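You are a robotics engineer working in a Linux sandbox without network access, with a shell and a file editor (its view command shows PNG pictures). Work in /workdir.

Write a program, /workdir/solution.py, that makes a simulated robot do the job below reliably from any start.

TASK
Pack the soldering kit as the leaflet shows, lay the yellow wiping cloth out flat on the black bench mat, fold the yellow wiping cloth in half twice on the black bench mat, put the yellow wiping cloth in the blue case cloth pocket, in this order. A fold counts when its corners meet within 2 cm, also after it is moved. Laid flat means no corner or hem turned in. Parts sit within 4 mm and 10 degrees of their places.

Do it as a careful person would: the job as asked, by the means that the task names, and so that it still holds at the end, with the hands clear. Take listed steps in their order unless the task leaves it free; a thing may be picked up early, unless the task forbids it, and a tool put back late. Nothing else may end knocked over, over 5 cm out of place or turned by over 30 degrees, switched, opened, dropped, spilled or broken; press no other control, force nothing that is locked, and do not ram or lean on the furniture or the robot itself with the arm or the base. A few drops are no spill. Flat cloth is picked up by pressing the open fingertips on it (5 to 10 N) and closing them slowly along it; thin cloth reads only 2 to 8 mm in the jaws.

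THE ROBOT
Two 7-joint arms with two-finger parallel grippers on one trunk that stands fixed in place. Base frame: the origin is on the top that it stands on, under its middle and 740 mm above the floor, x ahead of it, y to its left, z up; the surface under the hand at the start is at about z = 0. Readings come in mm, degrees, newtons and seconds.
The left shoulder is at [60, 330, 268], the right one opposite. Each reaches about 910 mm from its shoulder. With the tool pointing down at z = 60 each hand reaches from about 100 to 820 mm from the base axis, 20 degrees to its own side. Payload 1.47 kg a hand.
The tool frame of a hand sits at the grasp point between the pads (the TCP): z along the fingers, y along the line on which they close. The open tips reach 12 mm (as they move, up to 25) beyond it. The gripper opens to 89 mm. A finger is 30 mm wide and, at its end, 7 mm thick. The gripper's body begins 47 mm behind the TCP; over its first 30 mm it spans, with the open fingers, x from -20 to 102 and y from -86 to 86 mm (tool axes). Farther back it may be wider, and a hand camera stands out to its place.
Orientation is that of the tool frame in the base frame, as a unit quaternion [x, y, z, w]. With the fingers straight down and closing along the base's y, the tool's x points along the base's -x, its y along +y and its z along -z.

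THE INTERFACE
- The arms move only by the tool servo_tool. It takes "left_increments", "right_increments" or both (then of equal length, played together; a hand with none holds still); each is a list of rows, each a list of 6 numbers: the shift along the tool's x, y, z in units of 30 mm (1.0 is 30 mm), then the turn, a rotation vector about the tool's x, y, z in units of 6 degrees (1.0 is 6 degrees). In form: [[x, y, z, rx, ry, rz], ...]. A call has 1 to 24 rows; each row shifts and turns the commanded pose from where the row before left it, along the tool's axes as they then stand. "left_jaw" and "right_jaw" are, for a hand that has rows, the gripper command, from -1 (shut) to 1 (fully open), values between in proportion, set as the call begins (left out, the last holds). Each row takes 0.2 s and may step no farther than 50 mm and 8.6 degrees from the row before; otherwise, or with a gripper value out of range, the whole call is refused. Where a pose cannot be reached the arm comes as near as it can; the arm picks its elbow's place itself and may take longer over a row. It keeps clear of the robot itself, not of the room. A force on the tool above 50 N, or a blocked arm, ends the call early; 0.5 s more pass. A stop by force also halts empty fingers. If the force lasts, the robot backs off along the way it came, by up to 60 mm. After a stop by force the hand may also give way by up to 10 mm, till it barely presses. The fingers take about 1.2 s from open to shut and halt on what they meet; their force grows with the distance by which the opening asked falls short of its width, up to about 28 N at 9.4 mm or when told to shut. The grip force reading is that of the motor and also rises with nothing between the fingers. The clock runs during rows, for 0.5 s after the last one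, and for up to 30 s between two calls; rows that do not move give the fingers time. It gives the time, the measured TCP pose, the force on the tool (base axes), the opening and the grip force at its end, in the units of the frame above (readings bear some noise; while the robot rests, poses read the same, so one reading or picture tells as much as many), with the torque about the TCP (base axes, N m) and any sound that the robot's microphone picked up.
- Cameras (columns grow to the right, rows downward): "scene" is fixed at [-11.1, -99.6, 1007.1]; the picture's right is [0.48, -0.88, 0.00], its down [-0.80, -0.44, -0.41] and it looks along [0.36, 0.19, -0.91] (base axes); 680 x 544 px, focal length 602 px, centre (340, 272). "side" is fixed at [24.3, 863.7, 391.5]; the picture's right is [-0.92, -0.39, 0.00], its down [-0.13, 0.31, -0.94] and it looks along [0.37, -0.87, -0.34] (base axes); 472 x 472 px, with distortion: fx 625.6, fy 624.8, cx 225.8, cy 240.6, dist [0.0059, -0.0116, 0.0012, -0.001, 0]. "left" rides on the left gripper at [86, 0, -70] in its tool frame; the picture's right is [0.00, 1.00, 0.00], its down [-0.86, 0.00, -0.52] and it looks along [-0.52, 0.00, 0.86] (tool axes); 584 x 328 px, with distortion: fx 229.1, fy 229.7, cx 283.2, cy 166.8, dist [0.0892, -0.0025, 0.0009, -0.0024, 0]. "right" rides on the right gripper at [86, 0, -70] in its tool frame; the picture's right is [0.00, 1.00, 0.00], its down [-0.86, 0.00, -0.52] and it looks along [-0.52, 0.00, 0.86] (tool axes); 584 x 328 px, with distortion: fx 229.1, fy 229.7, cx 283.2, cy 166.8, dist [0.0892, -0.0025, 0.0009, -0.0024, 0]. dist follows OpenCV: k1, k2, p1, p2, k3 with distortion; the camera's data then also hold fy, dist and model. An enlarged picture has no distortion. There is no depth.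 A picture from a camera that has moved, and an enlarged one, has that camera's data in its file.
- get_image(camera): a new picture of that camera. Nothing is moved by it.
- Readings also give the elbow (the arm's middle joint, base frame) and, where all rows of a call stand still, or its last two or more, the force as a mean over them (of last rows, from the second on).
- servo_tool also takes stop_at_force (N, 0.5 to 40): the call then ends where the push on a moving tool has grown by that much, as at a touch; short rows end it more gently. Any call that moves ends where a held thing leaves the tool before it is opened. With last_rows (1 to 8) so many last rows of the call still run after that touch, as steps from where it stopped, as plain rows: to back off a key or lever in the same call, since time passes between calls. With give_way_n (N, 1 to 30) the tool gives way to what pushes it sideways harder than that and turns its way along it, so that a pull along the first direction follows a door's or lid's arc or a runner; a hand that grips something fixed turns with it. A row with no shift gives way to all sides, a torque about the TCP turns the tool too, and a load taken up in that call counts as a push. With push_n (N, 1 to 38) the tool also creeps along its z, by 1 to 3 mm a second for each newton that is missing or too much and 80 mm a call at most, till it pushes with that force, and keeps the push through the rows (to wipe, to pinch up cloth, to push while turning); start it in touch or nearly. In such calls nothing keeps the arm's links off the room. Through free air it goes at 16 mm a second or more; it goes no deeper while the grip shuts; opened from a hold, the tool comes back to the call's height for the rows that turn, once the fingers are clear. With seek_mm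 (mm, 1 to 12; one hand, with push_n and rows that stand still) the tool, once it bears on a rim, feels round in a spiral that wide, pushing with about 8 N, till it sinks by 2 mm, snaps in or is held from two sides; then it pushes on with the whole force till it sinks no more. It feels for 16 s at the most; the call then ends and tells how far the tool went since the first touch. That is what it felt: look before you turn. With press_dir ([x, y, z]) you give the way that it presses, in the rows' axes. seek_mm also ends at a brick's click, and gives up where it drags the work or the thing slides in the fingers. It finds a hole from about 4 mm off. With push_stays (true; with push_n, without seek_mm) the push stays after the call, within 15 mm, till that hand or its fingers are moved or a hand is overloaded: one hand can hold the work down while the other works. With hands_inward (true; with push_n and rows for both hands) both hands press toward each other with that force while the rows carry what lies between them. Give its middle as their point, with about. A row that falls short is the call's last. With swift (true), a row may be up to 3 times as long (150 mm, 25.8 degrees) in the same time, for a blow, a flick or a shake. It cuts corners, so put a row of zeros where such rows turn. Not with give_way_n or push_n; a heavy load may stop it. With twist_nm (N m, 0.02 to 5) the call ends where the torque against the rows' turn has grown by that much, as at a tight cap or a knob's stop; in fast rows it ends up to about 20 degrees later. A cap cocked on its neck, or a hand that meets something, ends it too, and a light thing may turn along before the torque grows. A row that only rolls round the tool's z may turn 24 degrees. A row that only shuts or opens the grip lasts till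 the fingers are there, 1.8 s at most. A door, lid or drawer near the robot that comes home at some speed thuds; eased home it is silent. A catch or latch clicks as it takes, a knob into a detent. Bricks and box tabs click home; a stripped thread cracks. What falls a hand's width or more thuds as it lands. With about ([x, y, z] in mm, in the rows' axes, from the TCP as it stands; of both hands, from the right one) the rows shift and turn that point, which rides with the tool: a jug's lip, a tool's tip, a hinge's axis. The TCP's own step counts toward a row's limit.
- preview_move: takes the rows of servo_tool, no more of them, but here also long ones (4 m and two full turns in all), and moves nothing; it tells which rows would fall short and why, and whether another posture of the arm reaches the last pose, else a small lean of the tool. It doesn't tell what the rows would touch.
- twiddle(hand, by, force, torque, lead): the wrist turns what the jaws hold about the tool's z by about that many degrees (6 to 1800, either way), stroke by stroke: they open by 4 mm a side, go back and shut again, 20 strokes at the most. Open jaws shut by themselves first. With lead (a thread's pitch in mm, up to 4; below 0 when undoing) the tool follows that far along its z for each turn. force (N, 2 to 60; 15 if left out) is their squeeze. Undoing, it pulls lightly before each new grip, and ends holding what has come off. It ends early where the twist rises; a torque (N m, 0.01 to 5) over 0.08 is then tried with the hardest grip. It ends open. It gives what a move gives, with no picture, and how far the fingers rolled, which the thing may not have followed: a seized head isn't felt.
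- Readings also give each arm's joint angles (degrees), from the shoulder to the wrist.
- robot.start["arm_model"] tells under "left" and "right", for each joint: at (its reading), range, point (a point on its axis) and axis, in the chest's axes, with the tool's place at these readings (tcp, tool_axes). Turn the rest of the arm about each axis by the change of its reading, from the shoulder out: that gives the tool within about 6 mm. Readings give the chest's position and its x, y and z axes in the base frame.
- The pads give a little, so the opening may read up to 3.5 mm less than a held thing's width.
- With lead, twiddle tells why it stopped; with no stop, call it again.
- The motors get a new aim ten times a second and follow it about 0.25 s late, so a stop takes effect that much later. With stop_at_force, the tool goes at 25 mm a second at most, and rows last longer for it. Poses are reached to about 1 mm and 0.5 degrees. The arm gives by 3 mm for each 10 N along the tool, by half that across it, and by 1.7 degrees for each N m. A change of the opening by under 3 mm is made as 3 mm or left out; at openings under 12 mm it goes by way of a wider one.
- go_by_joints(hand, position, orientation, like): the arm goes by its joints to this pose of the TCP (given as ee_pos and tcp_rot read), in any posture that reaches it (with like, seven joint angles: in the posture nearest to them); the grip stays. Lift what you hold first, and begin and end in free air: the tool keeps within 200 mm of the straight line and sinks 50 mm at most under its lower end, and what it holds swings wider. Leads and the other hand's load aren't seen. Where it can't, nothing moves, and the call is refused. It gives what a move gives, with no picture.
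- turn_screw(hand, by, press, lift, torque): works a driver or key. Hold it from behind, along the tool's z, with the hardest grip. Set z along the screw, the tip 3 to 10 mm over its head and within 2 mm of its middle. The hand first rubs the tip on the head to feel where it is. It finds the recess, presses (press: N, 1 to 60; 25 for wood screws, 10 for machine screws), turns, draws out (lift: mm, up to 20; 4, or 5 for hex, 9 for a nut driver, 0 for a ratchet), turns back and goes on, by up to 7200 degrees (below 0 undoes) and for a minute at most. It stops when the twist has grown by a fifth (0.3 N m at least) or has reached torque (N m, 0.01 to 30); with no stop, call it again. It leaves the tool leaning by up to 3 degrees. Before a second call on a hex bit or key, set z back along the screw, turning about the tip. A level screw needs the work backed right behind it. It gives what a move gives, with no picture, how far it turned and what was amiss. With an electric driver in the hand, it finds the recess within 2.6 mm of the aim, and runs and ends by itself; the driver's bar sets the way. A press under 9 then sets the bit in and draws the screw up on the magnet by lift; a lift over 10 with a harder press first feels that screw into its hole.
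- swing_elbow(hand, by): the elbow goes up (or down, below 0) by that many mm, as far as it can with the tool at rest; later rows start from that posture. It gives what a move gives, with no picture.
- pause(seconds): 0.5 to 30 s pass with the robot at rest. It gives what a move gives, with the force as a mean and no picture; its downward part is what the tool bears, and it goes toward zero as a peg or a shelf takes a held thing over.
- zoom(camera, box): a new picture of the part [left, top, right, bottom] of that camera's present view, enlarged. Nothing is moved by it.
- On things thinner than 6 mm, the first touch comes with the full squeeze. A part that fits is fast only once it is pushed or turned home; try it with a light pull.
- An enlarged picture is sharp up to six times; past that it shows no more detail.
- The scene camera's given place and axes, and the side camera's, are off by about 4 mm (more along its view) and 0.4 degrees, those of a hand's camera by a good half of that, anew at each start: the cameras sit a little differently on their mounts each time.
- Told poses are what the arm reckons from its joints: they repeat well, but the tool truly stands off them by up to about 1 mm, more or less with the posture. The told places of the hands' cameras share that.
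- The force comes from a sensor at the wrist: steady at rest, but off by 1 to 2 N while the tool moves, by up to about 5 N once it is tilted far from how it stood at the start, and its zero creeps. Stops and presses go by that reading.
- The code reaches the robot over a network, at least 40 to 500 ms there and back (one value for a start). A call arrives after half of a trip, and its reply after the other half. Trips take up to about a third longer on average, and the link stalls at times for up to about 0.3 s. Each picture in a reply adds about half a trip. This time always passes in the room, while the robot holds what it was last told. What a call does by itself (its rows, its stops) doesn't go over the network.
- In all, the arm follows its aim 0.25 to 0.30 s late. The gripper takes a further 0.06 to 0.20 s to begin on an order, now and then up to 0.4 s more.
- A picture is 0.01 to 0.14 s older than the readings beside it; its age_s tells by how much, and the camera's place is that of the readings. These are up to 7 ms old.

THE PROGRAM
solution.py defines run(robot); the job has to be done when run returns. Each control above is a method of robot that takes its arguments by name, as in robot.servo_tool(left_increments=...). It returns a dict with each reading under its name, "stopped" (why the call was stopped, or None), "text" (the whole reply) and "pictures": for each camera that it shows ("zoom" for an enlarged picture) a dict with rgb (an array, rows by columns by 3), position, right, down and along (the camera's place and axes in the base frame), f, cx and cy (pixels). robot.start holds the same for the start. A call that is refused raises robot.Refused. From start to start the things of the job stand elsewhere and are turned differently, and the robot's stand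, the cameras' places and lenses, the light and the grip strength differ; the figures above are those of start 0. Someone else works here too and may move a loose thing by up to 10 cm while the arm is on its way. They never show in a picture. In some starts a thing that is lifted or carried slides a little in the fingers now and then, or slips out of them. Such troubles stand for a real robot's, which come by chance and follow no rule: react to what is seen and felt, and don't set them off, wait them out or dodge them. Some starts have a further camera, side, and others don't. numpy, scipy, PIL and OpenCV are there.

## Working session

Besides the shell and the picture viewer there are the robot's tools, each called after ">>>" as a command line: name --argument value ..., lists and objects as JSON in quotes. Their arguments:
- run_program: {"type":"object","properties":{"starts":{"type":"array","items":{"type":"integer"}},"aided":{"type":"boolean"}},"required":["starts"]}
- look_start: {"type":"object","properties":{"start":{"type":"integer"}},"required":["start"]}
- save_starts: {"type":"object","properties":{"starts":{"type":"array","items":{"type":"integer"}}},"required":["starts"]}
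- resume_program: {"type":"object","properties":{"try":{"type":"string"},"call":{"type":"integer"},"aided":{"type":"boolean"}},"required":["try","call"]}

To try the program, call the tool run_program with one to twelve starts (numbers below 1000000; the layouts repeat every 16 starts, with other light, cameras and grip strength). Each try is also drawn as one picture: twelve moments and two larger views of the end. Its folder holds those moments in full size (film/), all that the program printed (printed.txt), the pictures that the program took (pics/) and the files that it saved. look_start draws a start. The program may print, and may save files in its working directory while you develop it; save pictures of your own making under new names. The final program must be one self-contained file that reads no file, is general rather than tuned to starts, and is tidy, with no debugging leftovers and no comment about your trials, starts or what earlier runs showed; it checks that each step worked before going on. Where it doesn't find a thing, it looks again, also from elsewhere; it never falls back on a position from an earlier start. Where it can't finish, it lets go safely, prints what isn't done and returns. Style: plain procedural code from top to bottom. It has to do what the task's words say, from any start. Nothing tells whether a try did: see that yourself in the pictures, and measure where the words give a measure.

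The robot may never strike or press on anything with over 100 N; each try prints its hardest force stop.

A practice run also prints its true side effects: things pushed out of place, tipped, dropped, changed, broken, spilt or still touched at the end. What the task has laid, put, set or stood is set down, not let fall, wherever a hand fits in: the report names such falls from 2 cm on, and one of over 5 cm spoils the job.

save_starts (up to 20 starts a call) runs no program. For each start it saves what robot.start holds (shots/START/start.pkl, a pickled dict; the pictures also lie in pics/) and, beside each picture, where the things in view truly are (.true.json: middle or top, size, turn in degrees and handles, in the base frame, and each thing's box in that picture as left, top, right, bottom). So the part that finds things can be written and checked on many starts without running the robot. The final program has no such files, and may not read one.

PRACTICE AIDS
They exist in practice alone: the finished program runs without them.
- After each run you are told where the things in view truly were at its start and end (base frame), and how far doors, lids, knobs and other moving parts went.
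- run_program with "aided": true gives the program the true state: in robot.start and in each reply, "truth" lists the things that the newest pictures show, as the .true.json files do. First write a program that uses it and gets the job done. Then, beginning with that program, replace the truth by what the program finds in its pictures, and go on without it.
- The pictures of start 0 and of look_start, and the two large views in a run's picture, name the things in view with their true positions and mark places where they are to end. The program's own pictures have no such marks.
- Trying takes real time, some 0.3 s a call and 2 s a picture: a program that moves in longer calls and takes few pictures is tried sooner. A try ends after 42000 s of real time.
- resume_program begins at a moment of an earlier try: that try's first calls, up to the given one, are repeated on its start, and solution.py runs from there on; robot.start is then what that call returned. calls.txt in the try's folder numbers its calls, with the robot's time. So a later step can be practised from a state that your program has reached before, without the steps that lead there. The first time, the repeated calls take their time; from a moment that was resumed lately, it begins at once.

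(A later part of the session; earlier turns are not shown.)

```bash
cd /workdir && cat src/d_motion.py && cat src/y_run.py && cat src/z_dev.py && cat /tmp/e.py && cat build.sh
```

```text
# ---------------------------------------------------------------- moving the hands

HANDS = ('left', 'right')
SIDE = {'left': 1, 'right': -1}
DOWN = np.diag([-1.0, 1, -1])
FULL_OPENING = 89
FINGER_HALF = 15
WRIST = 267
REST_JOINTS = [33, -42, -52, 112, -32, 96, -163]
UP = np.array([0, 0, 1.0, 0, 0, 0])


class Unfinished(Exception):
    """A step can't be done; the text tells what is left."""


def other(hand):
    return 'right' if hand == 'left' else 'left'


def pose_of(stance):
    x, y, z, yaw, tilt, roll = stance
    return frame((x, y, z), turn('ZXY', (yaw, roll, tilt)) @ DOWN)


def stance_of(pose, hand):
    """The stance for a tool pose, with the yaw within the range of that hand's wrist."""
    (_, xy, _), (_, yy, _), (zx, zy, zz) = pose[:3, :3] @ DOWN
    yaw, tilt, roll = np.degrees(np.arctan2([-xy, -zx, zy], [yy, zz, math.hypot(zx, zz)]))
    yaw = SIDE[hand] * ((SIDE[hand] * yaw + 70) % 360 - 70)
    return np.r_[pose[:3, 3], yaw, tilt, roll]


def tool(job, hand):
    reading = job['reading']
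    return frame(reading[hand + '_ee_pos'], Rotation.from_quat(reading[hand + '_tcp_rot']).as_matrix())


def stance(job, hand):
    return stance_of(tool(job, hand), hand)


def opening(job, hand):
    return job['reading'][hand + '_opening']


def tip_reach(width):
    """How far the fingertips reach beyond the TCP at an opening."""
    return math.sqrt(55 ** 2 - (width / 2 - 9) ** 2) - 30


def rows_through(stances):
    poses = [pose_of(each) for each in stances]
    steps = [np.linalg.inv(a) @ b for a, b in zip(poses, poses[1:])]
    return [[*map(float, step[:3, 3] / 30), *map(float, Rotation.from_matrix(step[:3, :3]).as_rotvec(degrees=True) / 6)]
            for step in steps]


def follow(job, paths, **options):
    """Plays each hand's stances, one a row. Returns why it was stopped, or None."""
    rows = {hand: rows_through([stance(job, hand), *path]) for hand, path in paths.items()}
    for first in range(0, max(map(len, rows.values())), 24):
        calls = {hand + '_increments': each[first:first + 24] for hand, each in rows.items()}
        job['reading'] = job['robot'].servo_tool(**calls, **options)
        if job['reading']['stopped']:
            return job['reading']['stopped']
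    return None


def move(job, goals, speed=150, **options):
    """Takes each hand straight to its stance, easing in and out."""
    starts = {hand: stance(job, hand) for hand in goals}
    spans = [np.abs(goals[hand] - starts[hand]) for hand in goals]
    count = math.ceil(max(max(np.linalg.norm(span[:3]) / (speed * .2), span[3:].sum() / 6.5) for span in spans) + .01)
    if 'stop_at_force' in options or count < 3:
        shares = np.arange(1, count + 1) / count
    else:
        pace = np.r_[.3, .7, np.ones(count - 2), .7, .3]
        shares = np.cumsum(pace) / pace.sum()
    return follow(job, {hand: starts[hand] + np.outer(shares, goals[hand] - starts[hand]) for hand in goals}, **options)


def jaws(hands, width):
    """The options of a call that send these hands' fingers to an opening."""
    return {hand + '_jaw': float(np.clip(2 * width / FULL_OPENING - 1, -1, 1)) for hand in hands}


def hold_still(job, hands, rows, **options):
    job['reading'] = job['robot'].servo_tool(**{hand + '_increments': [[0.0] * 6] * rows for hand in hands}, **options)


def set_jaws(job, hands, width):
    hold_still(job, hands, 1, **jaws(hands, width))


def lift_off(job, hands):
    move(job, {hand: stance(job, hand) + 140 * UP for hand in hands}, 180)


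def hindrance(job, hand, stances):
    """None if the arm can follow these stances from where it is, else 'end' or 'way'."""
    path = [stance(job, hand)]
    for goal in stances:
        count = math.ceil(np.abs(goal - path[-1])[3:].sum() / 70 + .01)
        path += list(np.linspace(path[-1], goal, count + 1)[1:])
    try:
        text = job['robot'].preview_move(**{hand + '_increments': rows_through(path)[:24]})['text']
    except job['robot'].Refused:
        return 'way'
    if 'fall short' not in text:
        return None
    log('   cannot', hand, [list(map(int, each)) for each in stances[-2:]], text[:200])
    return 'end' if 'no clear posture' in text else 'way'


def first_in_reach(job, hand, ways, before=(), after=()):
    """The first of these ways that the arm can follow, or None."""
    for way in ways:
        reason = hindrance(job, hand, [*before, *way, *after])
        if reason != 'way':
            return None if reason else way
    return None


# ---------------------------------------------------------------- keeping clear

def hand_boxes(width):
    """The gripper, its camera and the wrist as (low, high) corners in the tool frame."""
    half, tip = width / 2, tip_reach(width)
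    fingers = [[(-FINGER_HALF, half, tip - 25), (FINGER_HALF, half + 9, tip)],
               [(-FINGER_HALF, half, tip - 48), (FINGER_HALF, half + 15, tip - 25)],
               [(-FINGER_HALF, half, -85), (FINGER_HALF, half + 41, tip - 48)]]
    mirrored = [[(low[0], -high[1], low[2]), (high[0], -low[1], high[2])] for low, high in fingers]
    body = [[(-20, -55, -80), (20, 55, -47)], [(-38, -58, -150), (38, 58, -80)], [(-55, -55, -300), (55, 55, -150)],
            [(68, -18, -100), (102, 18, -50)], [(30, -10, -135), (80, 10, -80)]]
    return np.array(fingers + mirrored + body, float)


def box_corners(boxes):
    return np.array([lattice(*box.T) for box in boxes])


def surface(name):
    """Points all over a part, in its own frame."""
    x, y, z = PARTS[name]['size']
    heights = np.linspace(0, z, int(z // 10) + 2)
    if is_round(name):
        return np.vstack([lathe(*[(h, x / 2) for h in heights])[::2], lathe((z, x / 5))[::8]])
    return lattice(np.linspace(-x / 2, x / 2, 5), np.linspace(-y / 2, y / 2, 10), heights)


def case_surface():
    points = lattice(np.linspace(-CASE_HALF[0], CASE_HALF[0], 37), np.linspace(-CASE_HALF[1], CASE_HALF[1], 23), [0])
    points[:, 2] = case_height(points)
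    return points


def case_height(points):
    """The height of the case's foam, walls or pocket floor at places in its own frame."""
    x, y = points[..., 0], points[..., 1]
    pocket = (x > HIGH_FOAM_X[1] + 4) & (x < CASE_HALF[0] - CASE_WALL) & (np.abs(y) < CASE_HALF[1] - CASE_WALL)
    return np.select([pocket, x > HIGH_FOAM_X[0] - 4], [CASE_FLOOR, CASE_RIM], LOW_FOAM + CASE_RIM - HIGH_FOAM)


def leaflet_surface():
    """The space of the leaflet, which leans back from the mat's far edge, in the mat's frame."""
    points = lattice([0], np.arange(-230, 221, 15), np.arange(0, 271, 15))
    points[:, 0] = MAT_HALF[0] + 5 + .48 * points[:, 2]
    return points


def obstacles(job, but=None):
    clouds = [job['cloth']]
    if job['case'] is not None:
        clouds += [apply(job['case'], case_surface()), apply(job['mat'], leaflet_surface())]
    return np.vstack(clouds + [apply(pose, surface(name)) for name, pose in job['parts'].items() if name != but])


def gap(pose, boxes, points):
    """The least distance of boxes that ride with the tool from the points and the bench."""
    local = (points - pose[:3, 3]) @ pose[:3, :3]
    local = local[(np.abs(local - [0, 0, -100]) < [150, 130, 240]).all(1)]
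    outside = np.maximum(np.maximum(boxes[:, :1] - local, local - boxes[:, 1:]), 0)
    middles, halves = boxes.mean(1), np.ptp(boxes, axis=1) / 2
    lowest = (apply(pose, middles)[:, 2] - halves @ np.abs(pose[2, :3])).min() - MAT_TOP
    return min(np.linalg.norm(outside, axis=2).min(initial=50), lowest)


def route(start, goal, boxes, points, via=None):
    """The lowest clear way up, across and down from one stance to another."""
    for height in np.arange(max(start[2], goal[2]), 400, 12):
        corners = [np.r_[each[:2], height, each[3:]] for each in (start, goal)]
        if via is not None:
            corners.insert(1, np.r_[via, height, (start[3:] + goal[3:]) / 2])
        legs = [np.linspace(a, b, int(np.abs(b - a).sum() / 25) + 2) for a, b in zip(corners, corners[1:])]
        if all(gap(pose_of(each), boxes, points) > 12 for each in np.vstack(legs)):
            break
    return corners + [goal]


def stretch(hand, place):
    """The way from a hand's shoulder to a place, seen from above."""
    return np.asarray(place)[:2] - [60, 330 * SIDE[hand]]


def wrist_way(hand, each):
    return stretch(hand, apply(pose_of(each), [0, 0, -WRIST]))


def round_shoulder(hand, start, goal):
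    """A via that keeps the wrist off its own shoulder, or None if the straight way does."""
    shares = np.linspace(0, 1, 11)[:, None]
    ways = np.array([wrist_way(hand, each) for each in start + shares * (goal - start)])
    radii = np.linalg.norm(ways, axis=1)
    if radii.min() > min(215, radii[0] - 8, radii[-1] - 8):
        return None
    return (start[:2] + goal[:2]) / 2 + unit(ways[5]) * max(250 - radii[5], 20)


def routes(hand, start, goal, boxes, points, vias=()):
    """Routes in order of preference: low and short ones first, then ones that bend away from the arm's foot."""
    def cost(way):
        return way[0][2] + .2 * np.linalg.norm(np.diff(np.array(way)[:, :2], axis=0), axis=1).sum()
    ways = [route(start, goal, boxes, points, via) for via in (round_shoulder(hand, start, goal), *vias)]
    ways = [way for way in ways if way is ways[0] or all(round_shoulder(hand, *leg) is None for leg in zip(way, way[1:]))]
    yield from sorted(ways, key=cost)[:2]
    middle = (start[:2] + goal[:2]) / 2
    for shift in ((70, -30), (130, -90)):
        yield route(start, goal, boxes, points, middle + np.array(shift) * [1, SIDE[hand]])


def arrived(job, goals):
    return all(np.abs(stance(job, hand) - goal).max() < 5 for hand, goal in goals.items())


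def settle(job, goals):
    """Makes up for what the arms gave way by, if nothing pushes on them now. Returns whether the hands are there."""
    free = all(np.linalg.norm(job['reading'][hand + '_force']) < 5 for hand in goals)
    if free and not arrived(job, goals) and all(np.abs(stance(job, hand) - goal).max() < 16 for hand, goal in goals.items()):
        move(job, goals)
    return arrived(job, goals)


def go_along(job, hand, stances, speed=200):
    """Returns whether the hand got to each of the stances in turn."""
    for goal in stances:
        if np.abs(goal - stance(job, hand)).max() > 2:
            if move(job, {hand: goal}, speed) or not settle(job, {hand: goal}):
                log('  OFF', job['reading']['stopped'], stance(job, hand), goal)
                return False
    return True


def travel(job, hand, goal):
    """Takes an empty hand to a stance by a clear route. Returns whether it got there."""
    goal = np.array(goal, float)
    ways = routes(hand, stance(job, hand), goal, hand_boxes(opening(job, hand)), obstacles(job))
    return go_along(job, hand, next(ways))


def parking(hand):
    return np.array([330, 590 * SIDE[hand], 370, 30 * SIDE[hand], 0, 0], float)


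def park(job, hands=HANDS):
    """Raises the hands and takes them out to the sides, clear of the work and of the cameras."""
    for hand in hands:
        here = stance(job, hand)
        if here[2] < 250:
            travel(job, hand, np.r_[np.clip(here[0], 300, 400), here[1], 260, here[3], 0, 0])
    goals = {hand: parking(hand) for hand in hands if np.abs(stance(job, hand) - parking(hand)).max() > 10}
    if goals:
        move(job, goals, 220)
    for hand in hands:
        if np.abs(np.subtract(job['reading'][hand + '_joint angles'], REST_JOINTS)).max() > 40:
            rest = pose_of(parking(hand))
            log('  rewinding', hand, job['reading'][hand + '_joint angles'])
            try:
                job['reading'] = job['robot'].go_by_joints(
                    hand=hand, position=rest[:3, 3].tolist(), like=REST_JOINTS,
                    orientation=Rotation.from_matrix(rest[:3, :3]).as_quat().tolist())
            except job['robot'].Refused as refusal:
                log('  refused', refusal)
                continue


# ---------------------------------------------------------------- the job

def begin(robot):
    """What the program knows, as it stands at the start."""
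    job = dict(robot=robot, reading=robot.start, gains={}, mounts={}, cameras={}, parts={}, packed=[], dropped=set(),
               cloth=np.empty((0, 3)), case=None, mat=None)
    for camera in ('scene', *HANDS):
        picture = robot.start['pictures'][camera]
        job['gains'][camera], job['mounts'][camera] = white_gains(picture['rgb']), np.eye(4)
        whole = job['cameras'][camera] = prepare(picture, job['gains'][camera], np.eye(4))
        if camera in HANDS:
            whole['pose'] = np.linalg.inv(tool(job, camera)) @ whole['pose']
    return job


def run(robot):
    job = begin(robot)
    try:
        pack_kit(job)
        park(job)
        pickle.dump({k: v for k, v in job.items() if k != 'robot'}, open('job.pkl', 'wb')); log('PACKED')
        fold_and_stow(job)
        log('DONE')
    except (Unfinished, robot.Refused) as problem:
        print('Not done:', problem); log('NOT DONE', problem)
        let_go(job, HANDS)
    park(job)


import pickle, traceback, time, os
np.set_printoptions(precision=1, suppress=True, linewidth=200)
_T0 = time.time()
_STATE = {}
def log(*a):
    with open('log.txt', 'a') as f:
        print('[%4d %5.1f #%d]' % (time.time() - _T0, _STATE.get('time', 0), _STATE.get('n', 0)), *[round(x, 2) if isinstance(x, float) else x for x in a], file=f)
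def start_number():
    return int(os.getcwd().split('start')[-1].split('_')[0].split('/')[0])
class Spy:
    def __init__(self, robot):
        self.robot, self.start, self.Refused = robot, robot.start, robot.Refused
    def __getattr__(self, name):
        def call(**k):
            t = time.time()
            _STATE['n'] = _STATE.get('n', 0) + 1
            r = getattr(self.robot, name)(**k)
            _STATE['last'] = r
            _STATE['time'] = r.get('time', _STATE.get('time', 0))
            with open('spy.txt', 'a') as f:
                print('#%d %s real %.1f sim %.1f' % (_STATE['n'], name, time.time() - t, _STATE['time']), {a: (len(b) if 'incr' in a else b) for a, b in k.items()},
                      r['text'].replace('\n', ' | ') if name not in ('get_image', 'zoom') else '', file=f)
            if r.get('truth'):
                with open('truth.txt', 'a') as f:
                    print(_STATE['n'], repr([(t['name'], t.get('centre', t.get('top')), t.get('yaw'), t.get('tilt'), t.get('own_corners')) for t in r['truth']]), file=f)
            return r
        return call
_run = run
V = dict(short=0, dx=0, dy=0, mid=2, reach1=35, reach2=46, step2=1, jam=6, reach4=44, along4=62, insets=(60, 18))
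def run(robot):
    k = start_number() // 16
    V.update(VARIANTS[k % len(VARIANTS)]); log('V', V)
    try: _run(Spy(robot))
    except Exception: log(traceback.format_exc())
VARIANTS = [{}]
def truth_cloth(job, camera=None):
    r = job['robot'].get_image(camera=camera) if camera else _STATE.get('last', {})
    for t in r.get('truth') or []:
        if t['name'] == 'yellow wiping cloth':
            c = np.array(t['own_corners']) - [*job['mat'][:2, 3], 0]
            return 'T %s %s' % (c.round().astype(int).tolist(), t.get('lies_open'))
    return ''
VARIANTS = [dict(reach2=a, step2=b, along4=c, reach4=d, dy=e, mid=f, jam=11) for a, b, c, d, e, f in [
    (38, 1, 62, 44, 0, 2), (46, 1, 45, 44, 0, 4), (42, 1, 62, 52, 10, 2), (38, 0, 45, 52, -10, 4),
    (46, 0, 62, 38, 0, 2), (42, 0, 80, 44, 0, 4), (38, 1, 80, 44, 10, 4), (46, 1, 62, 52, -10, 2),
    (42, 1, 45, 38, 0, 4), (38, 0, 62, 44, 0, 2), (52, 1, 62, 44, 0, 4), (52, 1, 45, 52, 0, 2)]]
#!/bin/sh
# build.sh [extra file]: development build (with logging); the final one leaves out z_dev
cd /workdir; cat src/[a-z]_*.py $1 > solution.py; python3 -c "import solution"
```

```bash
cd /workdir && cat src/f_pack.py
```

```text
# ---------------------------------------------------------------- taking a part from one place to another

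HOVER = 60
GRIP_MARGIN = 14
RELEASE_MARGIN = 7


def grips(name, lying, tips):
    """The ways to hold a part down to a height on it: the tool's pose in the part's frame, the width and a cost."""
    x, y, _ = PARTS[name]['size']
    if lying:
        choices = [(0, tilt, y, abs(tilt - 67) / 5) for tilt in (67, 75)]
    elif is_round(name):
        choices = [(0, tilt, x, abs(tilt) / 4) for tilt in (0, 12, 28)]
    else:
        choices = [(90, tilt, x, abs(tilt) / 10) for tilt in (0, 20, -20)] + [(0, tilt, y, 5) for tilt in (0, 25)]
    return [(grip_at(name, yaw, tilt, width, tips - 2 * bool(tilt and not lying)), width, cost)
            for yaw, tilt, width, cost in choices]


def grip_at(name, yaw, tilt, width, tips):
    tip, sine, cosine = tip_reach(width), math.sin(math.radians(abs(tilt))), math.cos(math.radians(tilt))
    back = (tip - 9) * sine
    if tilt > 45:
        back = max(back, tip * sine + FINGER_HALF * cosine - (PARTS[name]['size'][0] / 2 - 2))
    height = tips + tip * cosine + FINGER_HALF * sine
    return pose_of((*(turn('z', yaw) @ [back * np.sign(tilt), 0, height]), yaw, tilt, 0))


def top_grips(name):
    """The ways to hold a lying part from straight above, across it or by its ends."""
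    _, y, z = PARTS[name]['size']
    middle = frame((0, 0, min(z / 2, 45)))
    return [(middle @ frame(rotation=turn('x', spin + skew)) @ grip_at(name, 0, 90, width, -FINGER_HALF), width, abs(skew) / 2)
            for spin, width in ((0, y), (180, y), (90, z), (270, z)) for skew in (0, 15, -15) if width < 80]


def alike(name, pose):
    """The poses in which an upright part looks the same."""
    spins = [0] if is_lying(pose) else range(0, 360, 15 if is_round(name) else 180)
    return [pose @ frame(rotation=turn('z', spin)) for spin in spins]


def with_part(name, grip, width):
    """The hand's boxes and one around the part that it holds."""
    points = apply(np.linalg.inv(grip), hull_of(name))
    return np.concatenate([hand_boxes(width), [[points.min(0), points.max(0)]]])


def arm_cost(hand, goal):
    """How awkward a stance is for the arm."""
    yaw, radius = SIDE[hand] * goal[3], np.linalg.norm(wrist_way(hand, goal))
    if not -25 < yaw < 250:
        return math.inf
    return max(0, 10 - yaw) / 15 + max(0, yaw - 110) / 60 + max(0, radius - 640) / 12 + max(0, 190 - radius) / 25


def roomy(poses, grip, width, points):
    """Those of a part's poses that leave room for the hand, each with a cost for how little."""
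    boxes = hand_boxes(min(width, FULL_OPENING))
    rooms = [min(gap(frame((0, 0, lift)) @ pose @ grip, boxes, points) for lift in (8, 35)) for pose in poses]
    return [(pose, 12 * max(0, 1 - room / 12) ** 2) for pose, room in zip(poses, rooms) if room > 1.5]


def plan_transfer(job, name, targets, holds, rim, limit):
    """Chooses a hand, a hold and routes that take a part to one of the targets, over a rim of some height."""
    part = levelled(name, job['parts'][name])
    points = obstacles(job, but=name)
    options = []
    for grip, width, grip_cost in holds:
        starts = roomy(alike(name, part), grip, width + GRIP_MARGIN, points)
        ends = roomy(targets, grip, width + RELEASE_MARGIN, points[points[:, 2] > rim])
        for hand, (start, start_cost), (target, end_cost) in itertools.product(HANDS, starts, ends):
            pick, place = stance_of(start @ grip, hand), stance_of(target @ grip, hand)
            cost = (grip_cost + start_cost + end_cost + arm_cost(hand, pick) + arm_cost(hand, place)
                    + abs(pick[3] - place[3]) / 150 + (stance(job, hand)[2] > 350)
                    + 4 * sum(np.abs(pick - failed).max() < 20 for failed in job['failed picks']))
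            if place[4] > 45:
                cost += 4 * (1 + pose_of(place)[1, 2] * SIDE[hand])
            options.append(dict(cost=cost, hand=hand, grip=grip, width=width, pick=pick, place=place, target=target,
                                rise=rim - apply(target, hull_of(name))[:, 2].min() + 14))
    options = sorted((plan for plan in options if plan['cost'] < limit), key=lambda plan: plan['cost'])
    for hand in dict.fromkeys(plan['hand'] for plan in options):
        park(job, [other(hand)])
        plan = first_workable(job, name, [plan for plan in options if plan['hand'] == hand])
        if plan:
            log(name, hand, round(plan['cost'], 1), plan['pick'], plan['place'], [round(way[2]) for way in plan['carry']])
            return plan
    log('NO WAY', name, len(options))
    return None


def first_workable(job, name, options):
    """The first of one hand's options that its arm can carry out, with its routes."""
    approaches, beyond = {}, set()
    vias = apply(job['case'], [(x, -CASE_HALF[1] - 45, 0) for x in (-140, 60)])[:, :2]
    for plan in options:
        hand, pick, place = plan['hand'], plan['pick'], plan['place']
        start, end = [tuple(np.round(each)) for each in (pick, place)]
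        if end in beyond or len(beyond) + len(approaches) > 12:
            continue
        if start not in approaches:
            boxes = hand_boxes(min(plan['width'] + GRIP_MARGIN, FULL_OPENING))
            ways = routes(hand, stance(job, hand), pick + HOVER * UP, boxes, obstacles(job))
            approaches[start] = first_in_reach(job, hand, ways, after=[pick])
        if approaches[start]:
            boxes = with_part(name, plan['grip'], plan['width'])
            ways = routes(hand, pick, place + plan['rise'] * UP, boxes, obstacles(job, but=name), vias)
            carry = first_in_reach(job, hand, ways, [*approaches[start], pick], [place])
            if carry:
                return {**plan, 'approach': approaches[start], 'carry': carry}
            beyond.add(end)
    return None


def close_view(job, hand, name, pose):
    size = np.array(PARTS[name]['size'])
    return take(job, hand, block_around(pose, size[:2] / 2 + 14, size[2]))


def holds(job, plan):
    return -8 < opening(job, plan['hand']) - plan['width'] < 3


def pick_up(job, name, plan):
    """Goes to the part, looks at it once more and grips it. Returns whether it is held."""
    hand, width = plan['hand'], plan['width']
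    spread = min(width + GRIP_MARGIN, FULL_OPENING)
    set_jaws(job, [hand], spread)
    if not go_along(job, hand, plan['approach']):
        return False
    view = take(job, hand)
    if not track(job, view, name):
        survey_parts(job, loose(job))
        return False
    for each in loose(job):
        if each != name:
            track(job, view, each, least=.65)
    part = min(alike(name, levelled(name, job['parts'][name])),
               key=lambda pose: np.abs(pose @ plan['grip'] - pose_of(plan['pick']))[:3, :3].sum())
    pick = stance_of(part @ plan['grip'], hand)
    room = gap(pose_of(pick + 8 * UP), hand_boxes(spread), obstacles(job, but=name))
    if np.abs(pick - plan['pick']).max() > 15 or room < .5 or not go_along(job, hand, [pick + (HOVER - 5) * UP]):
        return False
    stopped = move(job, {hand: pick}, stop_at_force=6)
    there, sure = refit(close_view(job, hand, name, part), name, part, 5)
    log('  before grip', bool(stopped), sure, (there - part)[:3, 3])
    if not stopped and arrived(job, {hand: pick}) and sure > .2 and np.linalg.norm((there - part)[:3, 3]) < 4:
        set_jaws(job, [hand], width - 11)
        if holds(job, plan):
            part[:2, 3] = (tool(job, hand) @ np.linalg.inv(plan['grip']))[:2, 3]
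            fitted, sure = refit(close_view(job, hand, name, part), name, part, 2.5)
            log('  gripped', sure, np.linalg.inv(part)[:3] @ fitted[:, 3], opening(job, hand))
            plan['rest'] = fitted if sure > .3 else part
            plan['grip'] = np.linalg.inv(plan['rest']) @ tool(job, hand)
            return True
        set_jaws(job, [hand], spread)
    move(job, {hand: pick + HOVER * UP})
    return False


def fetch(job, name, plan):
    """Picks a part up and carries it over its target. Returns whether it is held there."""
    hand = plan['hand']
    if not pick_up(job, name, plan):
        log('  not picked', job['reading']['stopped'], opening(job, hand))
        job['failed picks'].append(plan['pick'])
        return False
    lifted = stance(job, hand)
    lifted[2] = plan['carry'][0][2]
    if go_along(job, hand, [lifted, *plan['carry'][1:]], 150) and holds(job, plan):
        return True
    give_up(job, name, plan)
    return False


def let_go(job, hands):
    """Lowers whatever these hands still hold till it rests, and opens them."""
    for hand in hands:
        if opening(job, hand) > 1.2 and job['reading'][hand + '_grasp_force'] > 8:
            here = stance(job, hand)
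            move(job, {hand: here + (25 - here[2]) * UP}, stop_at_force=4)
            set_jaws(job, [hand], opening(job, hand) + GRIP_MARGIN)
            lift_off(job, [hand])


def give_up(job, name, plan):
    """Sets a part back where it was taken from or else down where it is, and looks where one that has fallen lies."""
    hand = plan['hand']
    log('LOST', name, opening(job, hand), stance(job, hand))
    job['failed picks'].append(plan['pick'])
    if holds(job, plan):
        above = stance_of(plan['rest'] @ plan['grip'], hand) + 25 * UP
        boxes = with_part(name, plan['grip'], plan['width'])
        way = first_in_reach(job, hand, routes(hand, stance(job, hand), above, boxes, obstacles(job, but=name)))
        if way and go_along(job, hand, way, 150):
            return set_down(job, name, plan, plan['rest'])
    let_go(job, [hand])
    job['dropped'].add(name)
    survey_parts(job, loose(job))


def creep(job, hand, goal, force):
    """Goes slowly to a stance, till the hand meets something."""
    here = stance(job, hand)
    count = math.ceil(np.linalg.norm((goal - here)[:3]) / 2 + .01)
    return follow(job, {hand: np.linspace(here, goal, count + 1)[1:]}, stop_at_force=force)


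def set_down(job, name, plan, pose):
    hand = plan['hand']
    creep(job, hand, stance_of(pose @ plan['grip'], hand) - 6 * UP, 4)
    let_part_go(job, name, plan, pose)


def let_part_go(job, name, plan, pose):
    """Opens the fingers a little and draws them off a part that rests in this pose."""
    hand = plan['hand']
    set_jaws(job, [hand], plan['width'] + RELEASE_MARGIN)
    job['parts'][name] = pose
    here = stance(job, hand)
    if here[4] > 45:
        away = np.r_[-45 * tool(job, hand)[:3, 2], 0, 0, 0]
    else:
        away = (apply(pose, hull_of(name))[:, 2].max() + 15 - here[2] + tip_reach(plan['width'])) * UP
    move(job, {hand: here + away}, 100)


def free_poses(job, name, rotations):
    """The poses of a part on the mat, in these rotations, that keep it farthest from other things."""
    spots = apply(job['mat'], lattice(range(-60, 61, 15), range(-90, 121, 15), [MAT_TOP]))
    poses = np.array([frame(spot) @ resting(name, rotation) for spot in spots for rotation in rotations])
    axes = poses[:, None, :2, 3] + np.linspace(0, PARTS[name]['size'][2], 5)[:, None] * poses[:, None, :2, 2]
    rooms = KDTree(obstacles(job, but=name)[:, :2]).query(axes)[0].min(1)
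    return [poses[best] for best in np.argsort(-rooms)[:24] if rooms[best] > rooms.max() - 10]


def shift(job, name):
    """Moves a part to a free place on the mat. Returns whether there is a way.

    One that has tipped over is stood up there, or else laid down so that the hand has room for that.
    """
    lying, ways = is_lying(job['parts'][name]), []
    if not is_brush(name):
        tips = max(PARTS[name]['size'][2] / 2 - 20, 1) if lying else PARTS[name]['tips']
        ways.append((grips(name, lying, tips), [turn('z', each) for each in range(0, 360, 15)]))
    if lying:
        ways.append((top_grips(name), [turn('ZY', (each, 90)) for each in (120, 150, 180)]))
    for choices, rotations in ways:
        targets = [levelled(name, pose) for pose in free_poses(job, name, rotations)]
        plan = plan_transfer(job, name, targets, choices, MAT_TOP, math.inf)
        if plan:
            if fetch(job, name, plan):
                set_down(job, name, plan, plan['target'])
            return True
    return False


# ---------------------------------------------------------------- packing the kit

# For each try at a recess: which of the grips that the picture allows to go by, and the offsets to feel at.
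PROBES = ((0, [(0, 0), (1.6, 0), (-1.6, 0)]), (1, [(0, 0), (0, 1.5), (0, -1.5)]), (0, [(0, 0), (3.2, 0), (-3.2, 0)]))


def measure_in_hand(job, name, plan):
    """The tool's pose in the held part's frame if the part has stayed put, and if it has slid; the likelier first."""
    hand, grip = plan['hand'], plan['grip']
    expected = tool(job, hand) @ np.linalg.inv(grip)
    view = close_view(job, hand, name, expected)
    across = unit(grip[:3, 1] * [1, 1, 0])
    pads = frame(apply(grip, (0, 0, 8)), np.column_stack([np.cross(across, [0, 0, 1]), across, [0, 0, 1]]))
    sideways, highest = (np.arange(-6, 6.1), 7) if is_brush(name) else ([-.5, 0, .5], 2)
    slides = lattice(sideways, [-.6, 0, .6], np.arange(-11, highest + .1), [0], np.arange(-8, 8.1), [0])
    poses = expected @ pads @ nudge(slides) @ np.linalg.inv(pads)
    matches, sizes = outline_match(view, name, expected, poses), np.abs(slides) @ [1.5, 0, .5, 0, 1, 0]
    merits = matches - .03 * np.sqrt(sizes + 1)
    stayed, slid = np.where(sizes < 1.6, merits, -1).argmax(), merits.argmax()
    log('  in hand', matches[stayed], slides[stayed][[0, 2, 4]], matches[slid], slides[slid][[0, 2, 4]])
    order = [slid, stayed] if matches[slid] > matches[stayed] + .075 else [stayed, slid]
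    return np.linalg.inv(poses[order]) @ tool(job, hand)


def lower_in(job, hand, goal, depth, offsets):
    """Feels for the recess at these offsets from a stance that lies depth below its rim, and goes in."""
    for offset in offsets:
        aim = goal + np.r_[turn('z', goal[3])[:2, :2] @ offset, 0, 0, 0, 0]
        if move(job, {hand: aim + (depth + 5) * UP}, 60) or not arrived(job, {hand: aim + (depth + 5) * UP}):
            return False
        if not creep(job, hand, aim + max(depth - 6, 0) * UP, 3):
            stopped = move(job, {hand: aim}, stop_at_force=7)
            log('  lowered', offset, bool(stopped), stance(job, hand) - aim)
            if stance(job, hand)[2] < aim[2] + depth / 4:
                return True
        log('  rim', offset, stance(job, hand) - aim - depth * UP, job['reading'][hand + '_force'], job['reading'][hand + '_ft_torque'])
        move(job, {hand: np.r_[stance(job, hand)[:2], aim[2] + depth + 5, aim[3:]]}, 60)
    return False


def put_in(job, name, plan):
    """Lines the held part up with its recess, lowers it and lets go. Returns whether it went in."""
    hand = plan['hand']
    target = np.linalg.inv(plan['case']) @ plan['target']
    for choice, offsets in PROBES:
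        grip = measure_in_hand(job, name, plan)[choice]
        job['parts'][name] = tool(job, hand) @ np.linalg.inv(grip)
        case = track_case(job, take(job, hand), hand)
        case = job['case'] if case is None else case
        goal = stance_of(case @ target @ grip, hand)
        tips = apply(pose_of(goal), box_corners(hand_boxes(plan['width'] + RELEASE_MARGIN)[[0, 3]]))[..., 2].min()
        short = max(0, foam_top(name) + case[2, 3] + 3 - tips)
        above = np.r_[goal[:2], stance(job, hand)[2], goal[3:]]
        went_in = lower_in(job, hand, goal + short * UP, foam_top(name) - CASE_FLOOR - short, offsets)
        if not holds(job, plan):
            break
        if went_in:
            let_part_go(job, name, plan, seat(name, job['case']))
            return True
        move(job, {hand: above})
    return False


def sits(job, view, name):
    """Whether a view shows the part in its recess."""
    target = seat(name, job['case'])
    pose, _, support = snap([view], part_edges(name), target, (2, 2, 2, 2, 2, 0), 3.5)
    log('  seated', support, np.linalg.inv(target)[:3] @ pose @ [0, 0, 20, 1], likeness(view, name, pose[None])[0])
    return support > .2 and np.linalg.norm(apply(pose, (0, 0, 20)) - apply(target, (0, 0, 20))) < 8


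def is_packed(job, name, hand):
    """Looks at a part that was let go in its recess, if need be a second time from above."""
    if sits(job, take(job, hand), name):
        return True
    park(job)
    return sits(job, take(job, 'scene', block_around(job['parts'][name], (60, 60), 120)), name)


def neighbours(job, name):
    """The loose parts that are close enough to a part to be in the hand's way, the nearest first."""
    own = KDTree(apply(job['parts'][name], surface(name)))
    gaps = {each: own.query(apply(job['parts'][each], surface(each)))[0].min()
            for each in loose(job) if each != name and each in job['parts']}
    return [each for each in sorted(gaps, key=gaps.get) if gaps[each] < 80]


def pack_part(job, name):
    job['failed picks'] = []
    for attempt in range(14):
        if name not in job['parts'] and survey_parts(job, [name]):
            continue
        lying, plan = is_lying(job['parts'][name]), None
        if lying == is_brush(name):
            targets = alike(name, seat(name, job['case']))
            plan = plan_transfer(job, name, targets, grips(name, lying, PARTS[name]['tips']), foam_top(name), 15 + attempt)
        if plan is None:
            if not any(shift(job, each) for each in (name, *neighbours(job, name))):
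                survey_parts(job, loose(job))
            continue
        plan['case'] = job['case']
        if not fetch(job, name, plan):
            continue
        if not put_in(job, name, plan):
            give_up(job, name, plan)
            survey_parts(job, [name])
        elif is_packed(job, name, plan['hand']):
            job['packed'].append(name)
            return
        else:
            job['dropped'].add(name)
            del job['parts'][name]
    raise Unfinished(f'the {name} is not packed')


def pack_kit(job):
    survey_case(job)
    log('case', job['case'][:3, 3], heading(job['case']), [m[:3, 3] for m in job['mounts'].values()])
    log('missing', survey_parts(job, list(PARTS)))
    for name in PARTS:
        pack_part(job, name)
```

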